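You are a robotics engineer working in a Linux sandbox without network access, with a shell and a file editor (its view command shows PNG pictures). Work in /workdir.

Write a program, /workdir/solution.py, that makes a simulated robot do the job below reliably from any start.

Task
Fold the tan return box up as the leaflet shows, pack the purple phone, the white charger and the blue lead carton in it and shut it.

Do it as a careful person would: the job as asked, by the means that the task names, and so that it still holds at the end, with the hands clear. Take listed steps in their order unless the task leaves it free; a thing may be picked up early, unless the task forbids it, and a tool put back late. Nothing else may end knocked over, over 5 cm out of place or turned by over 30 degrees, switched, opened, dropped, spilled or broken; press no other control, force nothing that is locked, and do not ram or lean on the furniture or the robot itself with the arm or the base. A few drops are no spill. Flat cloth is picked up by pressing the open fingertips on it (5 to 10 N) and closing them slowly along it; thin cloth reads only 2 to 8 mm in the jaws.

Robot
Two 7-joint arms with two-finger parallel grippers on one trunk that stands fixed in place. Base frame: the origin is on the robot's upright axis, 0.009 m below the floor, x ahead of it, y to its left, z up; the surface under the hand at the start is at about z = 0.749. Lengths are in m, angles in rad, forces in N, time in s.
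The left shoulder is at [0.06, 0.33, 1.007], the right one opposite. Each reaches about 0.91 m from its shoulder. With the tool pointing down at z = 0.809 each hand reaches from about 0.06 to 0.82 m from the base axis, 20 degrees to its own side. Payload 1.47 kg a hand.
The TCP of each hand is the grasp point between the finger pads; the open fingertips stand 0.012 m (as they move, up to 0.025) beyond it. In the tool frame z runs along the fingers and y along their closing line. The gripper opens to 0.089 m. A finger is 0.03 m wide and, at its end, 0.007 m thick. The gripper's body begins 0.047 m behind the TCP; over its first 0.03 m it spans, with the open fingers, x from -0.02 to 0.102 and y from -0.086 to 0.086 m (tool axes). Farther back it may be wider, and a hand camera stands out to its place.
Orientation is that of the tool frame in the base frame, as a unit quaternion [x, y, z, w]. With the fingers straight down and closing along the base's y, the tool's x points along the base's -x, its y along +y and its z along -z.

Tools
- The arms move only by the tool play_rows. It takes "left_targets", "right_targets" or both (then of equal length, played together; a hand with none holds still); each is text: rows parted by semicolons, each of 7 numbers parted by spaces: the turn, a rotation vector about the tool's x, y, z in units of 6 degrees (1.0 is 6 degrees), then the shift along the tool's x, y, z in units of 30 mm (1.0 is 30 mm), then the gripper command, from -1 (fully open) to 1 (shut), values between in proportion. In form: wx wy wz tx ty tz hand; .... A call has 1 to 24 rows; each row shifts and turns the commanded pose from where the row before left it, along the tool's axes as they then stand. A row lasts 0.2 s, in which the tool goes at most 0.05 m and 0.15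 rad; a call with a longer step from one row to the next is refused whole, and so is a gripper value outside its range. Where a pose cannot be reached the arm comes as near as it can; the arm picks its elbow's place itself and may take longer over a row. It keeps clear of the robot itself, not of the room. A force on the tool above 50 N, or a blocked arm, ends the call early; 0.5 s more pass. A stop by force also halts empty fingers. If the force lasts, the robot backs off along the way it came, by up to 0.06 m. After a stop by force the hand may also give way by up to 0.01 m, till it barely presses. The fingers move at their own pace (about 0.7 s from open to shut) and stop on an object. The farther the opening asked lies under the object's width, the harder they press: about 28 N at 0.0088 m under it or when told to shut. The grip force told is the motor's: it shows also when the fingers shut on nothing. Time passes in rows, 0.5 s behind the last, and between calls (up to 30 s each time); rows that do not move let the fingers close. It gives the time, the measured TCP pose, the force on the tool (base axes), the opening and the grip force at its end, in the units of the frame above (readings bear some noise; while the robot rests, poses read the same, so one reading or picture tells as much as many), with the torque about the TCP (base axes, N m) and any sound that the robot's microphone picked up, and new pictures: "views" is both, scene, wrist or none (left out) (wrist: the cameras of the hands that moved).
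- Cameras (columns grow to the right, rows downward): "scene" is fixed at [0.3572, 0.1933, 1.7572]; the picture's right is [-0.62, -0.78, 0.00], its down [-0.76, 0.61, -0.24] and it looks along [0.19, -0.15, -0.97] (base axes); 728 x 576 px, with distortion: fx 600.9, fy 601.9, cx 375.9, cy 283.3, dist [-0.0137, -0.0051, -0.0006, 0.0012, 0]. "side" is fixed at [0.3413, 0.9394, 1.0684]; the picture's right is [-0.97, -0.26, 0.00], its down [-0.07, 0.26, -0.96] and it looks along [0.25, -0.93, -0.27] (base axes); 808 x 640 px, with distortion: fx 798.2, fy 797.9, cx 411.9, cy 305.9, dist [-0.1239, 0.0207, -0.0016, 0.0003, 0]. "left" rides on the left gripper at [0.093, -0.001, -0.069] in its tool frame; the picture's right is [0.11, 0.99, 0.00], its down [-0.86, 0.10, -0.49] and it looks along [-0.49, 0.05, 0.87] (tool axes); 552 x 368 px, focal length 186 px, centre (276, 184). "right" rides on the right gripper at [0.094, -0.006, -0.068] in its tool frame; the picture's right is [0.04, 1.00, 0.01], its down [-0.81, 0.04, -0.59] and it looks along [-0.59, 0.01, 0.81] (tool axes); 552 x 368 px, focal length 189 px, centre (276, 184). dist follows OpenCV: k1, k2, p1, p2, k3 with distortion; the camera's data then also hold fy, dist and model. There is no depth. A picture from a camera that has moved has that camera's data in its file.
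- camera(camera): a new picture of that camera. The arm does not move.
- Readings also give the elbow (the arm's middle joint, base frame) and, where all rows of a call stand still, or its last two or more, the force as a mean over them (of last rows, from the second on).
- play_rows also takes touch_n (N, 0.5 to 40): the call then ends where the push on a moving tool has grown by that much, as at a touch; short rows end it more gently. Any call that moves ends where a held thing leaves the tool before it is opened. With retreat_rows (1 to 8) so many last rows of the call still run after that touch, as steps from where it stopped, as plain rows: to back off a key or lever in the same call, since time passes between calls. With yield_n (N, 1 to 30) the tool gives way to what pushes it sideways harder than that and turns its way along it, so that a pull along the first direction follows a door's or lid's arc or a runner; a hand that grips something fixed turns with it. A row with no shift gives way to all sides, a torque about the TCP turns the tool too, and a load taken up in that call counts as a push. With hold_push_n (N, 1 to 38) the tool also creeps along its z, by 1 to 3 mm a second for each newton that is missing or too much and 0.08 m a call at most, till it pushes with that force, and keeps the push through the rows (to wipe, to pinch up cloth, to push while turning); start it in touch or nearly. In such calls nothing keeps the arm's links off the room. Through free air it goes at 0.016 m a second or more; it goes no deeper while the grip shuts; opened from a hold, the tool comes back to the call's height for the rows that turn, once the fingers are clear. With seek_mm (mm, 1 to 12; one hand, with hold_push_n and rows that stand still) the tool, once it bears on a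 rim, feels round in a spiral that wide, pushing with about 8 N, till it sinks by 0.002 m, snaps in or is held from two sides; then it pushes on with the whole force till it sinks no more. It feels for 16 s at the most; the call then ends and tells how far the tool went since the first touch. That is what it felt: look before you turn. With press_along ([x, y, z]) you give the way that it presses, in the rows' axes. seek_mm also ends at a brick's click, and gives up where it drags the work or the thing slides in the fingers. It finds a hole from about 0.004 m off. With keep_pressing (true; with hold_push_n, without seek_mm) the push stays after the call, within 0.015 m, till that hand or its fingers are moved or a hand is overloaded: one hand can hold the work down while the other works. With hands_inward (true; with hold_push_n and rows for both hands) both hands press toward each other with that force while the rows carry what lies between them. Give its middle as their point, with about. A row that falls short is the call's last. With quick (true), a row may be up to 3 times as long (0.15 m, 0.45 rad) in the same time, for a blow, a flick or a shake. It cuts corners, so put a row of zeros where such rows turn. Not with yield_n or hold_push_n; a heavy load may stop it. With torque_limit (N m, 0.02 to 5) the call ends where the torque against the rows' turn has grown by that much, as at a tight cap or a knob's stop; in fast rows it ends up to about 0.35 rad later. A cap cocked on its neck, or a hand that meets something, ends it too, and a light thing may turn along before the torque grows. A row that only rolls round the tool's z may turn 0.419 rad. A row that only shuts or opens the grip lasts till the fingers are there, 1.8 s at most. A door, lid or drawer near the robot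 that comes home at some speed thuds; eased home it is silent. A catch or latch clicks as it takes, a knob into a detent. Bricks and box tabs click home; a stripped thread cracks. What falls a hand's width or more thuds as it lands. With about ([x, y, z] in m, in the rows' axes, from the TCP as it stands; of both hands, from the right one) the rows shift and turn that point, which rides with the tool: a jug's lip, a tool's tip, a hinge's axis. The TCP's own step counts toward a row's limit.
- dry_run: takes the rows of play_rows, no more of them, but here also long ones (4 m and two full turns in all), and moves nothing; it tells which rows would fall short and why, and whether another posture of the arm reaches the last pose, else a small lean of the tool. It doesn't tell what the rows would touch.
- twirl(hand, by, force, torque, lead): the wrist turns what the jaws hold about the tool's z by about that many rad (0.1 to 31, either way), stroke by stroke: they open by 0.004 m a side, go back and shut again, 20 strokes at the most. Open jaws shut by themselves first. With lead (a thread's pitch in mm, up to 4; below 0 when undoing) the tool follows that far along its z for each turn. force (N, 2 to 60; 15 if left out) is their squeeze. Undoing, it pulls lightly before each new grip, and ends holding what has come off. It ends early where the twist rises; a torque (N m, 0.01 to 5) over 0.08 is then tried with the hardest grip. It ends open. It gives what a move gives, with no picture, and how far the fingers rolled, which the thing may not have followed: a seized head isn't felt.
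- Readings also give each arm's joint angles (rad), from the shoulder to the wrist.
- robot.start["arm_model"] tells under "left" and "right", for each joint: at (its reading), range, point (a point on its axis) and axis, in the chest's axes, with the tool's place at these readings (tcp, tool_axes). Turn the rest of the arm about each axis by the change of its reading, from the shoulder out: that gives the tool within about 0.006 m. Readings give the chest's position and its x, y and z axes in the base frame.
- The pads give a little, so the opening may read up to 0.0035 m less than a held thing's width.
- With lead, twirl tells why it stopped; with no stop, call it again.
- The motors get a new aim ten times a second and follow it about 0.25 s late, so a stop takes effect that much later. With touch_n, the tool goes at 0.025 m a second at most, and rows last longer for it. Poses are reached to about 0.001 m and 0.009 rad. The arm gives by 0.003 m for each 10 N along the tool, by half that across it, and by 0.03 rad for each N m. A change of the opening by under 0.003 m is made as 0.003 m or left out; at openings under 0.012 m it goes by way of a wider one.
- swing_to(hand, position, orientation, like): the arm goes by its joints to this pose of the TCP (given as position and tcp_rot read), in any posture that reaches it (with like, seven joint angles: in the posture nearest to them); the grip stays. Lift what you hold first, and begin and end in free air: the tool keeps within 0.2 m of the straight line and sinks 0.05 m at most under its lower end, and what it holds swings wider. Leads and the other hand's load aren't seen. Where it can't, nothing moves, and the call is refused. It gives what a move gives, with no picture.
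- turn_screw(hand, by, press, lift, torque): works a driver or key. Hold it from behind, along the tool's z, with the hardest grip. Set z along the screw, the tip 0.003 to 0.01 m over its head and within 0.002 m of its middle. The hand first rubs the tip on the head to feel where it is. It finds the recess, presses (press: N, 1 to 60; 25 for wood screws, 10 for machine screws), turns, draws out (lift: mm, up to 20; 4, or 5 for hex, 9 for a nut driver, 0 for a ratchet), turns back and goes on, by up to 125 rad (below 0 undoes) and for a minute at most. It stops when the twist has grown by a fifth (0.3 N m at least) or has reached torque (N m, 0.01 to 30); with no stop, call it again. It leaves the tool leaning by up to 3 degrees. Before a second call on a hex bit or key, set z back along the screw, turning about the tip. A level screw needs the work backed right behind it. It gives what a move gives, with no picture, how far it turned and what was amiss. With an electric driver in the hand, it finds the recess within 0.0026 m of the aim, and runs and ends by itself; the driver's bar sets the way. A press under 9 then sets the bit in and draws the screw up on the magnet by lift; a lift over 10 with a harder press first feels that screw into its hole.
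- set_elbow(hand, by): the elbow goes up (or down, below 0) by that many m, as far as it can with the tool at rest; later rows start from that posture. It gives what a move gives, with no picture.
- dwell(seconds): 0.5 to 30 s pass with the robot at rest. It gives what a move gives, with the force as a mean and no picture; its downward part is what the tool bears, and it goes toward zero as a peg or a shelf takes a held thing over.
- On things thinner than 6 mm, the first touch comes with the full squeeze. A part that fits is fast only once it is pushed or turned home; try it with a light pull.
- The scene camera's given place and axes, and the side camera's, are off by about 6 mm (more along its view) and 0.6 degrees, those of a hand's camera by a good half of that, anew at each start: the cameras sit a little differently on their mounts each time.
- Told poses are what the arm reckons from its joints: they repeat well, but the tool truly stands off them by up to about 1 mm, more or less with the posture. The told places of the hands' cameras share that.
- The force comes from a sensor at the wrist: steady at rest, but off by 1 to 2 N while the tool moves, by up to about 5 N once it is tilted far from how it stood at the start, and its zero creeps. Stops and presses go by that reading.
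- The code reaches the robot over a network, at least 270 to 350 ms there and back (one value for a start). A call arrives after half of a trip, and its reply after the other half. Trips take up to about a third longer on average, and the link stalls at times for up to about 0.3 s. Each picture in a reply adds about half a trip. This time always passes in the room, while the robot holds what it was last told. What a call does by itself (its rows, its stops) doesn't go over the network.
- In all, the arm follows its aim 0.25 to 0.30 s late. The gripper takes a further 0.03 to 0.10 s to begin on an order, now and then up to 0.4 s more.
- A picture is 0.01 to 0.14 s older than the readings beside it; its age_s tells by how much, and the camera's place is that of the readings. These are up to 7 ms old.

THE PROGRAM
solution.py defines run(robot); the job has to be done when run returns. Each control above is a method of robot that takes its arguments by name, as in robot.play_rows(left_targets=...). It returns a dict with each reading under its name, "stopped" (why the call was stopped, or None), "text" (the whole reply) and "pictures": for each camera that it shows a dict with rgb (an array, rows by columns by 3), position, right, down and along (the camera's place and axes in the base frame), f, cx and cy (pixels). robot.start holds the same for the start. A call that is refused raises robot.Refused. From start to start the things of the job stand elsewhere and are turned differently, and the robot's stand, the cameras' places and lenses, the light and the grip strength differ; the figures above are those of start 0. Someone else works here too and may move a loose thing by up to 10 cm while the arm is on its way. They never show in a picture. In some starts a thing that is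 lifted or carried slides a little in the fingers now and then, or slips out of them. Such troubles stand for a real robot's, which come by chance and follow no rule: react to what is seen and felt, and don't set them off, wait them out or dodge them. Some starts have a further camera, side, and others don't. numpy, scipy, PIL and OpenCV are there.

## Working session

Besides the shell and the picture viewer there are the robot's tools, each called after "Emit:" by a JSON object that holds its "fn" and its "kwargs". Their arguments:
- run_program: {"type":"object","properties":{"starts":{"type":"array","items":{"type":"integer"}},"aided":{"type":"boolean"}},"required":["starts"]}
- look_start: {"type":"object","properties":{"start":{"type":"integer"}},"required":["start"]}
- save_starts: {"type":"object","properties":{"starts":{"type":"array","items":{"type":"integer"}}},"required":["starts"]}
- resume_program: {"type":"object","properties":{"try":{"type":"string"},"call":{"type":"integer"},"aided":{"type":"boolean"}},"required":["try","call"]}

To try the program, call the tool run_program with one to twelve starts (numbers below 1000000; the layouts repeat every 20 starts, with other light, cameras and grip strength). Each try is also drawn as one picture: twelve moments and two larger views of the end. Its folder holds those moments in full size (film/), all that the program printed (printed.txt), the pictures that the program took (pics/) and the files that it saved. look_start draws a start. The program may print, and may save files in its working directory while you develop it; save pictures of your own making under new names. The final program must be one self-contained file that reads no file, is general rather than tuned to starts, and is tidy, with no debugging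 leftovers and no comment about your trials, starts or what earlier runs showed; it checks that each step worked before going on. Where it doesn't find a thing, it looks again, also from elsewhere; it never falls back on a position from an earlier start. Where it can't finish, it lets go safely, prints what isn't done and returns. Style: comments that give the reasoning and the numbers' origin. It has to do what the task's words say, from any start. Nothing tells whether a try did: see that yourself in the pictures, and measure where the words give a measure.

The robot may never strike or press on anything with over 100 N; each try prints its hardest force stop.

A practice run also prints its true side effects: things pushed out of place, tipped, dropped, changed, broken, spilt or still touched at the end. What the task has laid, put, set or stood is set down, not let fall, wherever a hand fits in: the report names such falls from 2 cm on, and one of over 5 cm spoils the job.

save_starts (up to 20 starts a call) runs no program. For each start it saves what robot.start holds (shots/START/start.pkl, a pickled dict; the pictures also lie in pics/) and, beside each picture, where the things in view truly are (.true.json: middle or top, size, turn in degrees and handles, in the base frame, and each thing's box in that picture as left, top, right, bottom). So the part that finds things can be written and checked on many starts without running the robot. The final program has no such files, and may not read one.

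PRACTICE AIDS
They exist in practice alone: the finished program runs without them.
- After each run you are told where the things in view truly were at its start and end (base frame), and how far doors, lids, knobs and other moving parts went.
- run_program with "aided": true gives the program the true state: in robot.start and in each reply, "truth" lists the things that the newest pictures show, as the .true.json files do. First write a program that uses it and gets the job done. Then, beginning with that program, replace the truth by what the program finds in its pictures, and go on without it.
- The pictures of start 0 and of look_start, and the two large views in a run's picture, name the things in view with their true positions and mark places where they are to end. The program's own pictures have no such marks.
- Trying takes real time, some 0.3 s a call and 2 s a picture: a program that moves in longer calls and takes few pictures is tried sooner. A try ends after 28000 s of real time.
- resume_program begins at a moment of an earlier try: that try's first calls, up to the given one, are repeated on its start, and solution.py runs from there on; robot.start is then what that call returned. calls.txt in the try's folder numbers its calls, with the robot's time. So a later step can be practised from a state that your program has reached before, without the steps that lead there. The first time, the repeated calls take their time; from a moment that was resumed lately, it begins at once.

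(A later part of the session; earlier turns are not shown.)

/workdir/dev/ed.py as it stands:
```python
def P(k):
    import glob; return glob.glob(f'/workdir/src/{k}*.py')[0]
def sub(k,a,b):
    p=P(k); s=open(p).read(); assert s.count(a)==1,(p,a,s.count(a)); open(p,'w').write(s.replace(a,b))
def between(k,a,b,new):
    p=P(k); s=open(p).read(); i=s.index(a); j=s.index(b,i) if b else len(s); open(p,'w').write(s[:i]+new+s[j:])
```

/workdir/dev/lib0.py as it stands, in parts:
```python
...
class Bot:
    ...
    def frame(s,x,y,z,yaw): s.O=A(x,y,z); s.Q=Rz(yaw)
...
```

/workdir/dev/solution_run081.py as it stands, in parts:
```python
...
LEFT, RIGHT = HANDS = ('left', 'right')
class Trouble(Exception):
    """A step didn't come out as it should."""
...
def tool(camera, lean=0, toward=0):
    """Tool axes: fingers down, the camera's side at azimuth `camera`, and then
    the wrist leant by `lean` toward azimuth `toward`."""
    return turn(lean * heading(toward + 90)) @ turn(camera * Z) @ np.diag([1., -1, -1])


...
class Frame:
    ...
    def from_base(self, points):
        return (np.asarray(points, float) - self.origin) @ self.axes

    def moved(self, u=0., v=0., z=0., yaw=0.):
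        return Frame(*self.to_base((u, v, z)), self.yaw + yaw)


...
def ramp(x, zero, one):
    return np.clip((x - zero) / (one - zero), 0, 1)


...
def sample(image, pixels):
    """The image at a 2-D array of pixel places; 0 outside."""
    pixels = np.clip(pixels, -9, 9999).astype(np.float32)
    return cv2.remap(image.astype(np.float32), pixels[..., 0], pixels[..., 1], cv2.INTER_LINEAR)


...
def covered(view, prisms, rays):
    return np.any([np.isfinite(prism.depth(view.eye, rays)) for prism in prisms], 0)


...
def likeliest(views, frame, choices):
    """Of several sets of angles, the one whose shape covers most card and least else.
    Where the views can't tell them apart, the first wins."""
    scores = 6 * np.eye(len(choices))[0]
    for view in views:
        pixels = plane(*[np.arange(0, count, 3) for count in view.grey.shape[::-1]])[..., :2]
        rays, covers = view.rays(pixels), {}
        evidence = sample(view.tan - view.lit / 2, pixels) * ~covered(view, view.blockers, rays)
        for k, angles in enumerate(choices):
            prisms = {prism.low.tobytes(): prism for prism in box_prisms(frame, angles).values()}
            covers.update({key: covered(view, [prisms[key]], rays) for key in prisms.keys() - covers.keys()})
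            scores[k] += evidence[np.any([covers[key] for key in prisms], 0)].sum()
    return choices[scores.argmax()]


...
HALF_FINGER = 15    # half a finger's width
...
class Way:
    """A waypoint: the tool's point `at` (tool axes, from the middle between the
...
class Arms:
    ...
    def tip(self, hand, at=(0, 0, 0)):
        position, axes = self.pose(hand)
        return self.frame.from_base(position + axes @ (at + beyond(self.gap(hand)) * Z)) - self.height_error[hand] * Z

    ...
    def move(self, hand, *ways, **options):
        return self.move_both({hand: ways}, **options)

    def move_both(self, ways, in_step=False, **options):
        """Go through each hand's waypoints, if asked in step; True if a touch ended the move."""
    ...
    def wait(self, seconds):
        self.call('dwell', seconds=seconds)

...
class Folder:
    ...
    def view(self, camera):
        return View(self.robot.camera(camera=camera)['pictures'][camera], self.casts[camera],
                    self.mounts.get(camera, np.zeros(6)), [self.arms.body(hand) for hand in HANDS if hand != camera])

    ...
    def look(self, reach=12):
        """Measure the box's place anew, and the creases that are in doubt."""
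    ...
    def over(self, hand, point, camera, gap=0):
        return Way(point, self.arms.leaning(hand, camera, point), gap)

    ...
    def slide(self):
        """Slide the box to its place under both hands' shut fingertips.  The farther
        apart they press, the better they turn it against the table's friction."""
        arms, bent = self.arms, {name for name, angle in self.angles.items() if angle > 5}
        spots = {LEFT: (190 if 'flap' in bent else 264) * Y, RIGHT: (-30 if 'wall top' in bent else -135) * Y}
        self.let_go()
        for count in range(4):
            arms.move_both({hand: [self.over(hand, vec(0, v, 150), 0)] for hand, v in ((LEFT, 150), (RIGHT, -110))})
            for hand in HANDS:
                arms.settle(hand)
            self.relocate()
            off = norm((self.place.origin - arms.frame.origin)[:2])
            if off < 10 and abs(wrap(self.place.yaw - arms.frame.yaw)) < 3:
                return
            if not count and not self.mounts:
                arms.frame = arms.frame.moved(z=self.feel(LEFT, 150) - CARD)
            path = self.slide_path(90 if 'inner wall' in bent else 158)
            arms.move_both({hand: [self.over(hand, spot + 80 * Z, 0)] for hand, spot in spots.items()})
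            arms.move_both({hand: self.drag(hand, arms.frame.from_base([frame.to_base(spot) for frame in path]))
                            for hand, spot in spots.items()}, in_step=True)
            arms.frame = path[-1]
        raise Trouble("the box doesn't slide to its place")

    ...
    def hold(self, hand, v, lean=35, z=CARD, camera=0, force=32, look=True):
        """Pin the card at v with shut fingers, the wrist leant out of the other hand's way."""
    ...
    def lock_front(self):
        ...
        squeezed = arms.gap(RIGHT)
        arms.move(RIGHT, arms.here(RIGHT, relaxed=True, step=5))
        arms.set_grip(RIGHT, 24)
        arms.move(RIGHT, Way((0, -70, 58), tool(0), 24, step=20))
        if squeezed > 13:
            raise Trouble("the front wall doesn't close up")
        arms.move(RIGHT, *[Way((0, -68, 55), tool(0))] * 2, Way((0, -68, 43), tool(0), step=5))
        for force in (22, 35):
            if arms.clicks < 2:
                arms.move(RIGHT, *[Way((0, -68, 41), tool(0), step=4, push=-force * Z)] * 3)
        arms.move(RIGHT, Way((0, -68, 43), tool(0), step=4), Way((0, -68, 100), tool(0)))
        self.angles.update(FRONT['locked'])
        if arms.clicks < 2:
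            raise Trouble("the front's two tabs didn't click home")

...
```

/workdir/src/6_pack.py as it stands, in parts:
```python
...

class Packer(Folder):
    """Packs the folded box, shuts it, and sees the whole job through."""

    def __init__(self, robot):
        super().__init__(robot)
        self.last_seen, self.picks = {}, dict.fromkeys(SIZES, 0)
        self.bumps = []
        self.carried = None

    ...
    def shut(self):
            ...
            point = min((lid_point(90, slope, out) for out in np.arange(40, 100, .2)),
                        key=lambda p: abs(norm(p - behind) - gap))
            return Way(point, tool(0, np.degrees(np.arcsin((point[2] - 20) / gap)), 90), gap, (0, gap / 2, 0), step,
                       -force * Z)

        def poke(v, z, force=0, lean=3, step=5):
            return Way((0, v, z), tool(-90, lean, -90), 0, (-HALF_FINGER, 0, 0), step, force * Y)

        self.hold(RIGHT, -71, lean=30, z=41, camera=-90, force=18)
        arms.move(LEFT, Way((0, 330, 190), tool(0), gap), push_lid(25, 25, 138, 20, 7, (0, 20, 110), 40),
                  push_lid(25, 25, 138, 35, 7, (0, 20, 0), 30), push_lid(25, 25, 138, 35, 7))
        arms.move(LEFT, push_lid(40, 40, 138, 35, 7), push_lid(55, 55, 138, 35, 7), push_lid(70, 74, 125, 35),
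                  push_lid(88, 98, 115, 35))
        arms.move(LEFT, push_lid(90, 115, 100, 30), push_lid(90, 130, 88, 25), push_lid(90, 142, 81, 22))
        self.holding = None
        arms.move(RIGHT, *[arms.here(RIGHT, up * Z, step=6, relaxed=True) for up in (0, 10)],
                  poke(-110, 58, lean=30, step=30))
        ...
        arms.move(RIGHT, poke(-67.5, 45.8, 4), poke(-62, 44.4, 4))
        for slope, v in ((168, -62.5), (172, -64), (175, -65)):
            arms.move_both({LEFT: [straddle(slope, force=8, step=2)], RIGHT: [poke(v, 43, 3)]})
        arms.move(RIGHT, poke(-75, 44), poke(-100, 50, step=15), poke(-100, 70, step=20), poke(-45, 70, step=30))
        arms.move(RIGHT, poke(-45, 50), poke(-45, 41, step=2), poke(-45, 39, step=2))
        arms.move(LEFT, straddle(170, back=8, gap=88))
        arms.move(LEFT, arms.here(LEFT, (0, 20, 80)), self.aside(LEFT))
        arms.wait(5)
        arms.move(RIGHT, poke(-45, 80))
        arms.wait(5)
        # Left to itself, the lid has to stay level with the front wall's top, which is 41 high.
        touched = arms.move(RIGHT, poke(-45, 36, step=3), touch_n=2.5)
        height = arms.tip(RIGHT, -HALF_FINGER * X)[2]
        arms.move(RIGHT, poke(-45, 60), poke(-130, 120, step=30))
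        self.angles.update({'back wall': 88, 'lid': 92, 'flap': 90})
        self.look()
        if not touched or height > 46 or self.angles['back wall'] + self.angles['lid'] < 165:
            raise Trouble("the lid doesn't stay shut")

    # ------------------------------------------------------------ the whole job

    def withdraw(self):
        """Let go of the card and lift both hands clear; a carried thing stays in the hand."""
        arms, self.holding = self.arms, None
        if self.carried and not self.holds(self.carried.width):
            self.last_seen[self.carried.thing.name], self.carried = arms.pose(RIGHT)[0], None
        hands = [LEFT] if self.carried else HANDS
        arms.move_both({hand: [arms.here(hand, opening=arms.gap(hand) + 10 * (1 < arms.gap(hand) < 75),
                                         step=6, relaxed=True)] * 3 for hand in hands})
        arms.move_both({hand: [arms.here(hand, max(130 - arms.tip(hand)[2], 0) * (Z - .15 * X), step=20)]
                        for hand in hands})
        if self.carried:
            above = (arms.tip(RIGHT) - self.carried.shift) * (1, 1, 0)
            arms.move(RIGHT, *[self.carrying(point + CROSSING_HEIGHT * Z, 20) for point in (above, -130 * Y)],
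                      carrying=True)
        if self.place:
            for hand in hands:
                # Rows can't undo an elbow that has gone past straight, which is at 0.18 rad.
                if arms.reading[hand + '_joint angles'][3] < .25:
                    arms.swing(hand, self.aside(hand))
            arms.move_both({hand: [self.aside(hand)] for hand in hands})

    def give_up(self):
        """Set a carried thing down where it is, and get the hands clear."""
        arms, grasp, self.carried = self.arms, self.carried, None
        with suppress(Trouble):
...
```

```bash
cd /workdir/dev && python3 - <<'EOF'
from ed import *
sub(2,"""        evidence = sample(view.tan - view.lit / 2, pixels) * ~covered(view, view.blockers, rays)
""","""        # In a picture's lower half, black may be a finger in front of card; above, it is the floor.
        floor = sample(ramp(view.grey / view.white, .22, .16), pixels) * (pixels[..., 1] < view.centre[1])
        evidence = (sample(view.tan - view.lit / 2, pixels) - floor / 2) * ~covered(view, view.blockers, rays)
""")
sub(5,"""        spots = {LEFT: (190 if 'flap' in bent else 264) * Y, RIGHT: (-30 if 'wall top' in bent else -135) * Y}
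""","""        back, front = 190 if 'flap' in bent else 264, -30 if 'wall top' in bent else -135
""")
sub(5,"""            arms.move_both({hand: [self.over(hand, spot + 80 * Z, 0)] for hand, spot in spots.items()})
""","""            # The card falls behind the fingers by about a tenth of the way; the leading hand allows for that.
            lag = arms.frame.from_base(self.place.origin)[1] / 8
            spots = {LEFT: (back - max(lag, 0)) * Y, RIGHT: (front - min(lag, 0)) * Y}
            arms.move_both({hand: [self.over(hand, spot + 80 * Z, 0)] for hand, spot in spots.items()})
""")
sub(5,"""            if arms.clicks < 2:
                arms.move(RIGHT, *[Way((0, -68, 41), tool(0), step=4, push=-force * Z)] * 3)
""","""            arms.move(RIGHT, *[Way((0, -68, 41), tool(0), step=4, push=-force * Z)] * 3)
            if arms.clicks >= 2:
                break
""")
sub(6,"""        def poke(v, z, force=0, lean=3, step=5):
            return Way((0, v, z), tool(-90, lean, -90), 0, (-HALF_FINGER, 0, 0), step, force * Y)

""","")
sub(6,'''class Packer(Folder):''','''def poke(v, z, force=0, lean=3, step=5):
    """The waypoint for shut fingers whose edge works on the box from the front."""
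    return Way((0, v, z), tool(-90, lean, -90), 0, (-HALF_FINGER, 0, 0), step, force * Y)


class Packer(Folder):''')
sub(6,"self.hold(RIGHT, -71, lean=30","self.hold(RIGHT, -72.5, lean=30")
between(6,"        arms.move(RIGHT, poke(-45, 80))\n","    # ------------------------------------------------------------ the whole job",'''        self.angles.update({'back wall': 88, 'lid': 92, 'flap': 90})
        self.check_shut()
        self.leave_edge()

    def check_shut(self):
        """Left to itself, the lid has to stay level with the front wall's top, which is 41 high."""
        arms = self.arms
        arms.move(RIGHT, poke(-45, 80, step=15))
        arms.wait(5)
        touched = arms.move(RIGHT, poke(-45, 36, step=3), touch_n=2.5)
        height = arms.tip(RIGHT, -HALF_FINGER * X)[2]
        arms.move(RIGHT, poke(-45, 60), poke(-130, 120, step=30))
        if not touched or height > 46:
            raise Trouble("the lid doesn't stay shut")

    def leave_edge(self):
        """Where reach has kept the box at the table's edge, push it in till its middle is 135 from
        there.  The fingers' back meets its near side 102 from the middle."""
        arms = self.arms
        for _ in range(3):
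            self.look()
            short = 135 - self.edge.from_base(arms.frame.origin)[0]
            if short < 10:
                return
            stages = (-122, 80, 30), (-122, 30, 15), (short - 102, 30, 4), (short - 115, 30, 8), (short - 115, 80, 20)
            arms.move(RIGHT, *[Way((u, -5, z), tool(-90), step=step) for u, z, step in stages])
            arms.frame = arms.frame.moved(short)
            self.check_shut()
        raise Trouble("the box stays at the table's edge")

''')
EOF
cd .. && ./mk e1 82.155 'shut the box'
```

```text
resume 082_start155 call 433
```

```bash
cd /workdir && ./mk e1
```

```text
(no output)
```

Emit:
{"fn": "run_program", "kwargs": {"starts": [154,155,156,159,264,267], "aided": true}}

```text
start 154: the program ran to its end; ended at 961 s after 433 calls; force stops 0; side effects: none; picture: runs/083_start154/film.png
truly, at the start (base frame, m): tan return box middle [0.616, -0.061, 0.743], turned 27.0 degrees; purple phone middle [0.506, -0.399, 0.775], turned -155.0 degrees; tan return box inside top [0.616, -0.059, 0.745], turned 27.0 degrees; white charger middle [0.545, -0.356, 0.759], turned 102.0 degrees; blue lead carton middle [0.647, -0.344, 0.756], turned 66.0 degrees; tan return box left lid wing middle [0.441, 0.056, 0.743], turned to 0.0 degrees (shut 90.0, open 0.0); tan return box left back ear middle [0.474, -0.029, 0.743], turned to 0.0 degrees (shut 90.0, open 0.0); tan return box lid middle [0.535, 0.101, 0.743], turned to -0.0 degrees (shut 90.0, open 0.0); tan return box back wall middle [0.574, 0.022, 0.743], turned to -0.0 degrees (shut 90.0, open 0.0); tan return box lid flap middle [0.497, 0.175, 0.743], turned to 0.0 degrees (shut 90.0, open 0.0); tan return box left side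 middle [0.515, -0.112, 0.743], turned to 0.0 degrees (shut 90.0, open 0.0); tan return box right lid wing middle [0.626, 0.15, 0.743], turned to 0.0 degrees (shut 90.0, open 0.0); red job board middle [0.57, -0.365, 0.754], turned 112.0 degrees; tan return box right back ear middle [0.675, 0.072, 0.743], turned to 0.0 degrees (shut 90.0, open 0.0); tan return box left front ear middle [0.558, -0.196, 0.743], turned to 0.0 degrees (shut 90.0, open 0.0); tan return box right side middle [0.717, -0.01, 0.743], turned to 0.0 degrees (shut 90.0, open 0.0)
truly, at the end (base frame, m): tan return box middle [0.586, 0.068, 0.743], turned -13.0 degrees; purple phone middle [0.574, 0.034, 0.749], turned 76.0 degrees; tan return box inside top [0.586, 0.07, 0.745], turned -13.0 degrees; white charger middle [0.641, 0.091, 0.756], turned 167.0 degrees; blue lead carton middle [0.558, 0.116, 0.754], turned -12.0 degrees; tan return box wall top middle [0.569, -0.001, 0.781], turned to 86.0 degrees (shut 90.0, open 0.0); tan return box front wall middle [0.569, -0.004, 0.762], turned to 89.2 degrees (shut 90.0, open 0.0); tan return box lid flap middle [0.571, 0.007, 0.768], turned to 86.2 degrees (shut 90.0, open 0.0); tan return box inner wall middle [0.57, 0.003, 0.763], turned to 92.9 degrees (shut 90.0, open 0.0); tan return box left front ear middle [0.501, 0.015, 0.762], turned to 89.5 degrees (shut 90.0, open 0.0); tan return box right front ear middle [0.638, -0.017, 0.763], turned to 89.5 degrees (shut 90.0, open 0.0); tan return box lid middle [0.587, 0.075, 0.782], turned to 92.8 degrees (shut 90.0, open 0.0); tan return box left lid wing middle [0.501, 0.093, 0.768], turned to 94.5 degrees (shut 90.0, open 0.0); tan return box left side middle [0.494, 0.09, 0.762],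 turned to 89.9 degrees (shut 90.0, open 0.0); tan return box right lid wing middle [0.672, 0.053, 0.768], turned to 97.8 degrees (shut 90.0, open 0.0); tan return box right side middle [0.678, 0.047, 0.762], turned to 88.8 degrees (shut 90.0, open 0.0)
truly, parts that move: tan return box left lid wing turns from 90 (shut) to 0 (open) degrees: 0 at the start, -0.1 to 162.1 on the way, 94.5 at the end; tan return box left back ear turns from 90 (shut) to 0 (open) degrees: 0 at the start, -74.5 to 150.4 on the way, 89.2 at the end; tan return box lid turns from 90 (shut) to 0 (open) degrees: -0 at the start, -2.3 to 92.9 on the way, 92.8 at the end; tan return box back wall turns from 90 (shut) to 0 (open) degrees: -0 at the start, -0.1 to 90.7 on the way, 86.6 at the end; tan return box lid flap turns from 90 (shut) to 0 (open) degrees: 0 at the start, -24.2 to 100.6 on the way, 86.2 at the end; tan return box left side turns from 90 (shut) to 0 (open) degrees: 0 at the start, 0 to 159.3 on the way, 89.9 at the end; tan return box right lid wing turns from 90 (shut) to 0 (open) degrees: 0 at the start, 0 to 169 on the way, 97.8 at the end; tan return box right back ear turns from 90 (shut) to 0 (open) degrees: 0 at the start, -74.4 to 154.2 on the way, 89.2 at the end
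  at call 364
Trying to pack the carton: a finger met something beside the carton.
The box is folded, packed and shut.
time 960.0 calls 433

start 155: the program ran to its end; ended at 918 s after 420 calls; force stops 0; side effects: none; picture: runs/083_start155/film.png
truly, at the start (base frame, m): tan return box middle [0.597, -0.111, 0.745], turned -1.0 degrees; purple phone middle [0.69, -0.451, 0.776], turned -52.0 degrees; tan return box inside top [0.597, -0.109, 0.746], turned -1.0 degrees; white charger middle [0.615, -0.429, 0.759], turned -116.0 degrees; blue lead carton middle [0.546, -0.404, 0.758], turned 17.0 degrees; tan return box left back ear middle [0.487, -0.016, 0.745], turned to 0.0 degrees (shut 90.0, open 0.0); tan return box left lid wing middle [0.498, 0.076, 0.745], turned to 0.0 degrees (shut 90.0, open 0.0); tan return box left side middle [0.484, -0.108, 0.745], turned to 0.0 degrees (shut 90.0, open 0.0); tan return box back wall middle [0.599, -0.017, 0.745], turned to -0.0 degrees (shut 90.0, open 0.0); tan return box lid middle [0.601, 0.071, 0.745], turned to -0.0 degrees (shut 90.0, open 0.0); tan return box left front ear middle [0.482, -0.202, 0.745], turned to 0.0 degrees (shut 90.0, open 0.0); tan return box lid flap middle [0.603, 0.154, 0.745], turned to 0.0 degrees (shut 90.0, open 0.0); tan return box front wall middle [0.595, -0.204, 0.745], turned to -0.0 degrees (shut 90.0, open 0.0); tan return box right back ear middle [0.712, -0.021, 0.745], turned to 0.0 degrees (shut 90.0, open 0.0); tan return box right lid wing middle [0.705, 0.071, 0.745], turned to 0.0 degrees (shut 90.0, open 0.0); tan return box wall top middle [0.595, -0.226, 0.745], turned to -0.0 degrees (shut 90.0, open 0.0)
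truly, at the end (base frame, m): tan return box middle [0.627, 0.075, 0.745], turned -10.0 degrees; purple phone middle [0.621, 0.038, 0.75], turned 80.0 degrees; tan return box inside top [0.627, 0.077, 0.746], turned -10.0 degrees; white charger middle [0.677, 0.104, 0.757], turned 170.0 degrees; blue lead carton middle [0.598, 0.123, 0.755], turned -10.0 degrees; tan return box wall top middle [0.614, 0.005, 0.783], turned to 85.9 degrees (shut 90.0, open 0.0); tan return box front wall middle [0.614, 0.002, 0.764], turned to 89.2 degrees (shut 90.0, open 0.0); tan return box lid flap middle [0.616, 0.013, 0.769], turned to 86.1 degrees (shut 90.0, open 0.0); tan return box inner wall middle [0.615, 0.009, 0.764], turned to 93.0 degrees (shut 90.0, open 0.0); tan return box left front ear middle [0.545, 0.017, 0.764], turned to 89.5 degrees (shut 90.0, open 0.0); tan return box right front ear middle [0.684, -0.007, 0.764], turned to 89.5 degrees (shut 90.0, open 0.0); tan return box lid middle [0.628, 0.082, 0.783], turned to 92.8 degrees (shut 90.0, open 0.0); tan return box left lid wing middle [0.54, 0.095, 0.769], turned to 92.7 degrees (shut 90.0, open 0.0); tan return box left side middle [0.534, 0.091, 0.764], turned to 88.8 degrees (shut 90.0, open 0.0); tan return box right lid wing middle [0.715, 0.064, 0.769], turned to 92.8 degrees (shut 90.0, open 0.0); tan return box right side middle [0.72, 0.059, 0.764], turned to 88.8 degrees (shut 90.0, open 0.0)
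truly, parts that move: tan return box left back ear turns from 90 (shut) to 0 (open) degrees: 0 at the start, -72.2 to 150.6 on the way, 89.2 at the end; tan return box left lid wing turns from 90 (shut) to 0 (open) degrees: 0 at the start, -0.1 to 159.8 on the way, 92.7 at the end; tan return box left side turns from 90 (shut) to 0 (open) degrees: 0 at the start, 0 to 158.6 on the way, 88.8 at the end; tan return box back wall turns from 90 (shut) to 0 (open) degrees: -0 at the start, -0.1 to 90.7 on the way, 86.6 at the end; tan return box lid turns from 90 (shut) to 0 (open) degrees: -0 at the start, -0.8 to 92.9 on the way, 92.8 at the end; tan return box left front ear turns from 90 (shut) to 0 (open) degrees: 0 at the start, -72.2 to 152.3 on the way, 89.5 at the end; tan return box lid flap turns from 90 (shut) to 0 (open) degrees: 0 at the start, -20.7 to 101.7 on the way, 86.1 at the end; tan return box front wall turns from 90 (shut) to 0 (open) degrees: -0 at the start, -0 to 90.7 on the way, 89.2 at the end
The box is folded, packed and shut.
time 917.1 calls 420

start 156: the program ran to its end; ended at 895 s after 416 calls; force stops 0; side effects: none; picture: runs/083_start156/film.png
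truly, at the start (base frame, m): tan return box middle [0.558, 0.252, 0.741], turned -7.0 degrees; purple phone middle [0.594, -0.215, 0.772], turned -79.0 degrees; tan return box inside top [0.558, 0.254, 0.743], turned -7.0 degrees; white charger middle [0.544, -0.172, 0.755], turned -51.0 degrees; blue lead carton middle [0.487, -0.115, 0.754], turned 34.0 degrees; tan return box left side middle [0.445, 0.266, 0.741], turned to 0.0 degrees (shut 90.0, open 0.0); tan return box left front ear middle [0.434, 0.172, 0.741], turned to 0.0 degrees (shut 90.0, open 0.0); tan return box front wall middle [0.546, 0.159, 0.741], turned to -0.0 degrees (shut 90.0, open 0.0); tan return box wall top middle [0.543, 0.137, 0.741], turned to -0.0 degrees (shut 90.0, open 0.0); tan return box inner wall middle [0.541, 0.115, 0.741], turned to 0.0 degrees (shut 90.0, open 0.0); tan return box left back ear middle [0.457, 0.358, 0.741], turned to 0.0 degrees (shut 90.0, open 0.0); tan return box back wall middle [0.569, 0.344, 0.741], turned to -0.0 degrees (shut 90.0, open 0.0); tan return box right side middle [0.67, 0.238, 0.741], turned to 0.0 degrees (shut 90.0, open 0.0); tan return box right front ear middle [0.658, 0.144, 0.741], turned to 0.0 degrees (shut 90.0, open 0.0); tan return box right back ear middle [0.681, 0.33, 0.741], turned to 0.0 degrees (shut 90.0, open 0.0); tan return box left lid wing middle [0.478, 0.447, 0.741], turned to 0.0 degrees (shut 90.0, open 0.0)
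truly, at the end (base frame, m): tan return box middle [0.48, 0.131, 0.741], turned 7.0 degrees; purple phone middle [0.484, 0.093, 0.747], turned 98.0 degrees; tan return box inside top [0.48, 0.132, 0.743], turned 7.0 degrees; white charger middle [0.52, 0.172, 0.753], turned 8.0 degrees; blue lead carton middle [0.44, 0.167, 0.752], turned 8.0 degrees; tan return box wall top middle [0.489, 0.06, 0.779], turned to 86.1 degrees (shut 90.0, open 0.0); tan return box front wall middle [0.489, 0.057, 0.76], turned to 89.2 degrees (shut 90.0, open 0.0); tan return box lid flap middle [0.488, 0.068, 0.766], turned to 86.1 degrees (shut 90.0, open 0.0); tan return box inner wall middle [0.488, 0.064, 0.761], turned to 92.8 degrees (shut 90.0, open 0.0); tan return box right front ear middle [0.559, 0.069, 0.76], turned to 89.5 degrees (shut 90.0, open 0.0); tan return box left front ear middle [0.419, 0.051, 0.76], turned to 89.5 degrees (shut 90.0, open 0.0); tan return box lid middle [0.479, 0.138, 0.78], turned to 92.8 degrees (shut 90.0, open 0.0); red job board middle [0.547, -0.152, 0.752], turned -144.0 degrees; tan return box right lid wing middle [0.566, 0.146, 0.766], turned to 97.4 degrees (shut 90.0, open 0.0); tan return box left lid wing middle [0.393, 0.124, 0.766], turned to 100.0 degrees (shut 90.0, open 0.0); tan return box right side middle [0.573, 0.143, 0.76], turned to 88.8 degrees (shut 90.0, open 0.0)
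truly, parts that move: tan return box left side turns from 90 (shut) to 0 (open) degrees: 0 at the start, 0 to 158.9 on the way, 88.8 at the end; tan return box left front ear turns from 90 (shut) to 0 (open) degrees: 0 at the start, -73.2 to 150.9 on the way, 89.5 at the end; tan return box front wall turns from 90 (shut) to 0 (open) degrees: -0 at the start, -0 to 90.7 on the way, 89.2 at the end; tan return box wall top turns from 90 (shut) to 0 (open) degrees: -0 at the start, -0.1 to 98.2 on the way, 86.1 at the end; tan return box inner wall turns from 90 (shut) to 0 (open) degrees: 0 at the start, 0 to 106.6 on the way, 92.8 at the end; tan return box left back ear turns from 90 (shut) to 0 (open) degrees: 0 at the start, -73.2 to 138.4 on the way, 89.2 at the end; tan return box back wall turns from 90 (shut) to 0 (open) degrees: -0 at the start, -0.1 to 90.7 on the way, 86.6 at the end; tan return box right side turns from 90 (shut) to 0 (open) degrees: 0 at the start, 0 to 159.1 on the way, 88.8 at the end
The box is folded, packed and shut.
time 893.7 calls 416

start 159: the program ran to its end; ended at 932 s after 421 calls; force stops 0; side effects: none; picture: runs/083_start159/film.png
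truly, at the start (base frame, m): tan return box middle [0.678, 0.039, 0.746], turned 40.0 degrees; purple phone middle [0.598, -0.26, 0.779], turned -166.0 degrees; tan return box inside top [0.677, 0.04, 0.748], turned 40.0 degrees; white charger middle [0.659, -0.258, 0.762], turned 0.0 degrees; blue lead carton middle [0.737, -0.24, 0.76], turned -175.0 degrees; tan return box left lid wing middle [0.48, 0.112, 0.746], turned to 0.0 degrees (shut 90.0, open 0.0); tan return box left back ear middle [0.532, 0.036, 0.746], turned to 0.0 degrees (shut 90.0, open 0.0); tan return box lid middle [0.561, 0.177, 0.746], turned to -0.0 degrees (shut 90.0, open 0.0); tan return box lid flap middle [0.507, 0.241, 0.746], turned to 0.0 degrees (shut 90.0, open 0.0); tan return box back wall middle [0.618, 0.11, 0.746], turned to -0.0 degrees (shut 90.0, open 0.0); tan return box left side middle [0.592, -0.034, 0.746], turned to 0.0 degrees (shut 90.0, open 0.0); tan return box right lid wing middle [0.639, 0.246, 0.746], turned to 0.0 degrees (shut 90.0, open 0.0); tan return box right back ear middle [0.705, 0.182, 0.746], turned to 0.0 degrees (shut 90.0, open 0.0); red job board middle [0.68, -0.244, 0.757], turned 107.0 degrees; tan return box left front ear middle [0.653, -0.106, 0.746], turned to 0.0 degrees (shut 90.0, open 0.0); tan return box right side middle [0.765, 0.112, 0.746], turned to 0.0 degrees (shut 90.0, open 0.0)
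truly, at the end (base frame, m): tan return box middle [0.652, 0.08, 0.746], turned -2.0 degrees; purple phone middle [0.65, 0.043, 0.752], turned 88.0 degrees; tan return box inside top [0.652, 0.081, 0.748], turned -2.0 degrees; white charger middle [0.701, 0.115, 0.759], turned -2.0 degrees; blue lead carton middle [0.617, 0.121, 0.757], turned 178.0 degrees; tan return box wall top middle [0.65, 0.009, 0.784], turned to 87.9 degrees (shut 90.0, open 0.0); tan return box front wall middle [0.649, 0.005, 0.765], turned to 89.2 degrees (shut 90.0, open 0.0); tan return box lid flap middle [0.65, 0.017, 0.771], turned to 86.2 degrees (shut 90.0, open 0.0); tan return box inner wall middle [0.65, 0.013, 0.766], turned to 91.1 degrees (shut 90.0, open 0.0); tan return box left front ear middle [0.579, 0.011, 0.765], turned to 89.4 degrees (shut 90.0, open 0.0); tan return box right front ear middle [0.72, 0.006, 0.765], turned to 89.4 degrees (shut 90.0, open 0.0); tan return box lid middle [0.652, 0.087, 0.785], turned to 92.7 degrees (shut 90.0, open 0.0); tan return box left lid wing middle [0.564, 0.087, 0.771], turned to 94.0 degrees (shut 90.0, open 0.0); tan return box left side middle [0.558, 0.083, 0.765], turned to 88.8 degrees (shut 90.0, open 0.0); tan return box right lid wing middle [0.74, 0.081, 0.771], turned to 97.0 degrees (shut 90.0, open 0.0); tan return box right side middle [0.746, 0.076, 0.765], turned to 88.8 degrees (shut 90.0, open 0.0)
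truly, parts that move: tan return box left lid wing turns from 90 (shut) to 0 (open) degrees: 0 at the start, 0 to 161.7 on the way, 94 at the end; tan return box left back ear turns from 90 (shut) to 0 (open) degrees: 0 at the start, -74.2 to 149.5 on the way, 89.2 at the end; tan return box lid turns from 90 (shut) to 0 (open) degrees: -0 at the start, -1 to 92.8 on the way, 92.7 at the end; tan return box lid flap turns from 90 (shut) to 0 (open) degrees: 0 at the start, -22 to 101 on the way, 86.2 at the end; tan return box back wall turns from 90 (shut) to 0 (open) degrees: -0 at the start, -0.1 to 90.7 on the way, 86.6 at the end; tan return box left side turns from 90 (shut) to 0 (open) degrees: 0 at the start, 0 to 159.2 on the way, 88.8 at the end; tan return box right lid wing turns from 90 (shut) to 0 (open) degrees: 0 at the start, -0.2 to 167.6 on the way, 97 at the end; tan return box right back ear turns from 90 (shut) to 0 (open) degrees: 0 at the start, -75.1 to 152.3 on the way, 89.2 at the end
The box is folded, packed and shut.
time 930.6 calls 421

start 264: the program ran to its end; ended at 949 s after 416 calls; force stops 0; side effects: none; picture: runs/083_start264/film.png
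truly, at the start (base frame, m): tan return box middle [0.631, 0.17, 0.735], turned 11.0 degrees; purple phone middle [0.646, -0.148, 0.766], turned 151.0 degrees; tan return box inside top [0.631, 0.172, 0.736], turned 11.0 degrees; white charger middle [0.725, -0.114, 0.751], turned 61.0 degrees; blue lead carton middle [0.799, -0.127, 0.748], turned 89.0 degrees; tan return box left side middle [0.52, 0.149, 0.735], turned to 0.0 degrees (shut 90.0, open 0.0); tan return box left back ear middle [0.503, 0.24, 0.735], turned to 0.0 degrees (shut 90.0, open 0.0); tan return box left front ear middle [0.537, 0.056, 0.735], turned to 0.0 degrees (shut 90.0, open 0.0); tan return box left lid wing middle [0.495, 0.331, 0.735], turned to 0.0 degrees (shut 90.0, open 0.0); tan return box back wall middle [0.614, 0.262, 0.735], turned to -0.0 degrees (shut 90.0, open 0.0); tan return box front wall middle [0.648, 0.078, 0.735], turned to -0.0 degrees (shut 90.0, open 0.0); tan return box lid middle [0.597, 0.348, 0.735], turned to 0.0 degrees (shut 90.0, open 0.0); tan return box wall top middle [0.652, 0.056, 0.735], turned to 0.0 degrees (shut 90.0, open 0.0); tan return box inner wall middle [0.656, 0.035, 0.735], turned to 0.0 degrees (shut 90.0, open 0.0); red job board middle [0.719, -0.139, 0.745], turned 109.0 degrees; tan return box lid flap middle [0.582, 0.43, 0.735], turned to 0.0 degrees (shut 90.0, open 0.0)
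truly, at the end (base frame, m): tan return box middle [0.64, 0.081, 0.735], turned 9.0 degrees; purple phone middle [0.644, 0.046, 0.74], turned 99.0 degrees; tan return box inside top [0.64, 0.082, 0.736], turned 9.0 degrees; white charger middle [0.679, 0.121, 0.748], turned 9.0 degrees; blue lead carton middle [0.604, 0.115, 0.745], turned 10.0 degrees; tan return box wall top middle [0.651, 0.011, 0.773], turned to 89.6 degrees (shut 90.0, open 0.0); tan return box front wall middle [0.652, 0.007, 0.754], turned to 89.2 degrees (shut 90.0, open 0.0); tan return box lid flap middle [0.65, 0.019, 0.758], turned to 85.9 degrees (shut 90.0, open 0.0); tan return box inner wall middle [0.651, 0.014, 0.754], turned to 89.3 degrees (shut 90.0, open 0.0); tan return box left front ear middle [0.581, -0.001, 0.754], turned to 89.5 degrees (shut 90.0, open 0.0); tan return box right front ear middle [0.721, 0.022, 0.754], turned to 89.5 degrees (shut 90.0, open 0.0); red job board middle [0.719, -0.139, 0.745], turned 109.0 degrees; tan return box lid middle [0.639, 0.088, 0.773], turned to 93.1 degrees (shut 90.0, open 0.0); tan return box left lid wing middle [0.552, 0.071, 0.759], turned to 93.9 degrees (shut 90.0, open 0.0); tan return box left side middle [0.547, 0.066, 0.754], turned to 88.9 degrees (shut 90.0, open 0.0); tan return box right lid wing middle [0.726, 0.099, 0.759], turned to 96.0 degrees (shut 90.0, open 0.0)
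truly, parts that move: tan return box left side turns from 90 (shut) to 0 (open) degrees: 0 at the start, 0 to 159.1 on the way, 88.9 at the end; tan return box left back ear turns from 90 (shut) to 0 (open) degrees: 0 at the start, -73.7 to 152.9 on the way, 89.2 at the end; tan return box left front ear turns from 90 (shut) to 0 (open) degrees: 0 at the start, -73.7 to 149.4 on the way, 89.5 at the end; tan return box left lid wing turns from 90 (shut) to 0 (open) degrees: 0 at the start, -0.1 to 161.4 on the way, 93.9 at the end; tan return box back wall turns from 90 (shut) to 0 (open) degrees: -0 at the start, -0.1 to 90.7 on the way, 86.6 at the end; tan return box front wall turns from 90 (shut) to 0 (open) degrees: -0 at the start, -0 to 90.8 on the way, 89.2 at the end; tan return box lid turns from 90 (shut) to 0 (open) degrees: 0 at the start, -3.1 to 93.1 on the way, 93.1 at the end; tan return box wall top turns from 90 (shut) to 0 (open) degrees: 0 at the start, 0 to 98.3 on the way, 89.6 at the end
The box is folded, packed and shut.
time 947.5 calls 416

start 267: the program ran to its end; ended at 921 s after 408 calls; force stops 0; side effects: none; picture: runs/083_start267/film.png
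truly, at the start (base frame, m): tan return box middle [0.518, -0.188, 0.743], turned -29.0 degrees; purple phone middle [0.437, -0.523, 0.778], turned 128.0 degrees; tan return box inside top [0.519, -0.186, 0.744], turned -29.0 degrees; white charger middle [0.489, -0.562, 0.759], turned 23.0 degrees; blue lead carton middle [0.589, -0.597, 0.757], turned 48.0 degrees; red job board middle [0.52, -0.561, 0.755], turned 75.0 degrees; tan return box left back ear middle [0.465, -0.052, 0.743], turned to 0.0 degrees (shut 90.0, open 0.0); tan return box left lid wing middle [0.517, 0.023, 0.743], turned to 0.0 degrees (shut 90.0, open 0.0); tan return box inner wall middle [0.451, -0.308, 0.743], turned to 0.0 degrees (shut 90.0, open 0.0); tan return box left side middle [0.419, -0.133, 0.743], turned to 0.0 degrees (shut 90.0, open 0.0); tan return box back wall middle [0.564, -0.107, 0.743], turned to -0.0 degrees (shut 90.0, open 0.0); tan return box wall top middle [0.461, -0.289, 0.743], turned to 0.0 degrees (shut 90.0, open 0.0); tan return box lid middle [0.607, -0.03, 0.743], turned to 0.0 degrees (shut 90.0, open 0.0); tan return box right front ear middle [0.57, -0.325, 0.743], turned to 0.0 degrees (shut 90.0, open 0.0); tan return box front wall middle [0.472, -0.269, 0.743], turned to -0.0 degrees (shut 90.0, open 0.0); tan return box lid flap middle [0.647, 0.043, 0.743], turned to 0.0 degrees (shut 90.0, open 0.0)
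truly, at the end (base frame, m): tan return box middle [0.52, -0.006, 0.743], turned -13.0 degrees; purple phone middle [0.511, -0.037, 0.749], turned 77.0 degrees; tan return box inside top [0.52, -0.004, 0.744], turned -13.0 degrees; white charger middle [0.574, 0.018, 0.755], turned -13.0 degrees; blue lead carton middle [0.496, 0.038, 0.753], turned -13.0 degrees; tan return box wall top middle [0.504, -0.075, 0.781], turned to 89.1 degrees (shut 90.0, open 0.0); tan return box front wall middle [0.503, -0.078, 0.762], turned to 89.2 degrees (shut 90.0, open 0.0); tan return box lid flap middle [0.505, -0.067, 0.768], turned to 86.4 degrees (shut 90.0, open 0.0); tan return box inner wall middle [0.504, -0.071, 0.762], turned to 89.8 degrees (shut 90.0, open 0.0); tan return box left front ear middle [0.435, -0.059, 0.762], turned to 89.5 degrees (shut 90.0, open 0.0); tan return box right front ear middle [0.573, -0.091, 0.762], turned to 89.5 degrees (shut 90.0, open 0.0); tan return box lid middle [0.521, 0.001, 0.782], turned to 92.4 degrees (shut 90.0, open 0.0); tan return box left lid wing middle [0.434, 0.018, 0.768], turned to 93.7 degrees (shut 90.0, open 0.0); tan return box left side middle [0.428, 0.015, 0.762], turned to 88.9 degrees (shut 90.0, open 0.0); tan return box right lid wing middle [0.606, -0.021, 0.768], turned to 95.8 degrees (shut 90.0, open 0.0); tan return box right side middle [0.612, -0.027, 0.762], turned to 88.9 degrees (shut 90.0, open 0.0)
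truly, parts that move: tan return box left back ear turns from 90 (shut) to 0 (open) degrees: 0 at the start, -72.9 to 148.3 on the way, 89.2 at the end; tan return box left lid wing turns from 90 (shut) to 0 (open) degrees: 0 at the start, 0 to 161.2 on the way, 93.7 at the end; tan return box inner wall turns from 90 (shut) to 0 (open) degrees: 0 at the start, 0 to 108.3 on the way, 89.8 at the end; tan return box left side turns from 90 (shut) to 0 (open) degrees: 0 at the start, 0 to 158.9 on the way, 88.9 at the end; tan return box back wall turns from 90 (shut) to 0 (open) degrees: -0 at the start, -0.1 to 90.7 on the way, 86.5 at the end; tan return box wall top turns from 90 (shut) to 0 (open) degrees: 0 at the start, 0 to 98.2 on the way, 89.1 at the end; tan return box lid turns from 90 (shut) to 0 (open) degrees: 0 at the start, -1.6 to 92.6 on the way, 92.4 at the end; tan return box right front ear turns from 90 (shut) to 0 (open) degrees: 0 at the start, -75.4 to 149.7 on the way, 89.5 at the end
The box is folded, packed and shut.
time 919.3 calls 408
```

```bash
cd /workdir && ./mk final && awk 'length>120' solution.py | wc -l && wc solution.py && python -m py_compile solution.py && (python -m pyflakes solution.py 2>&1 | head)
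```

```text
0
 1832 11941 94268 solution.py
python3.13: No module named pyflakes
```

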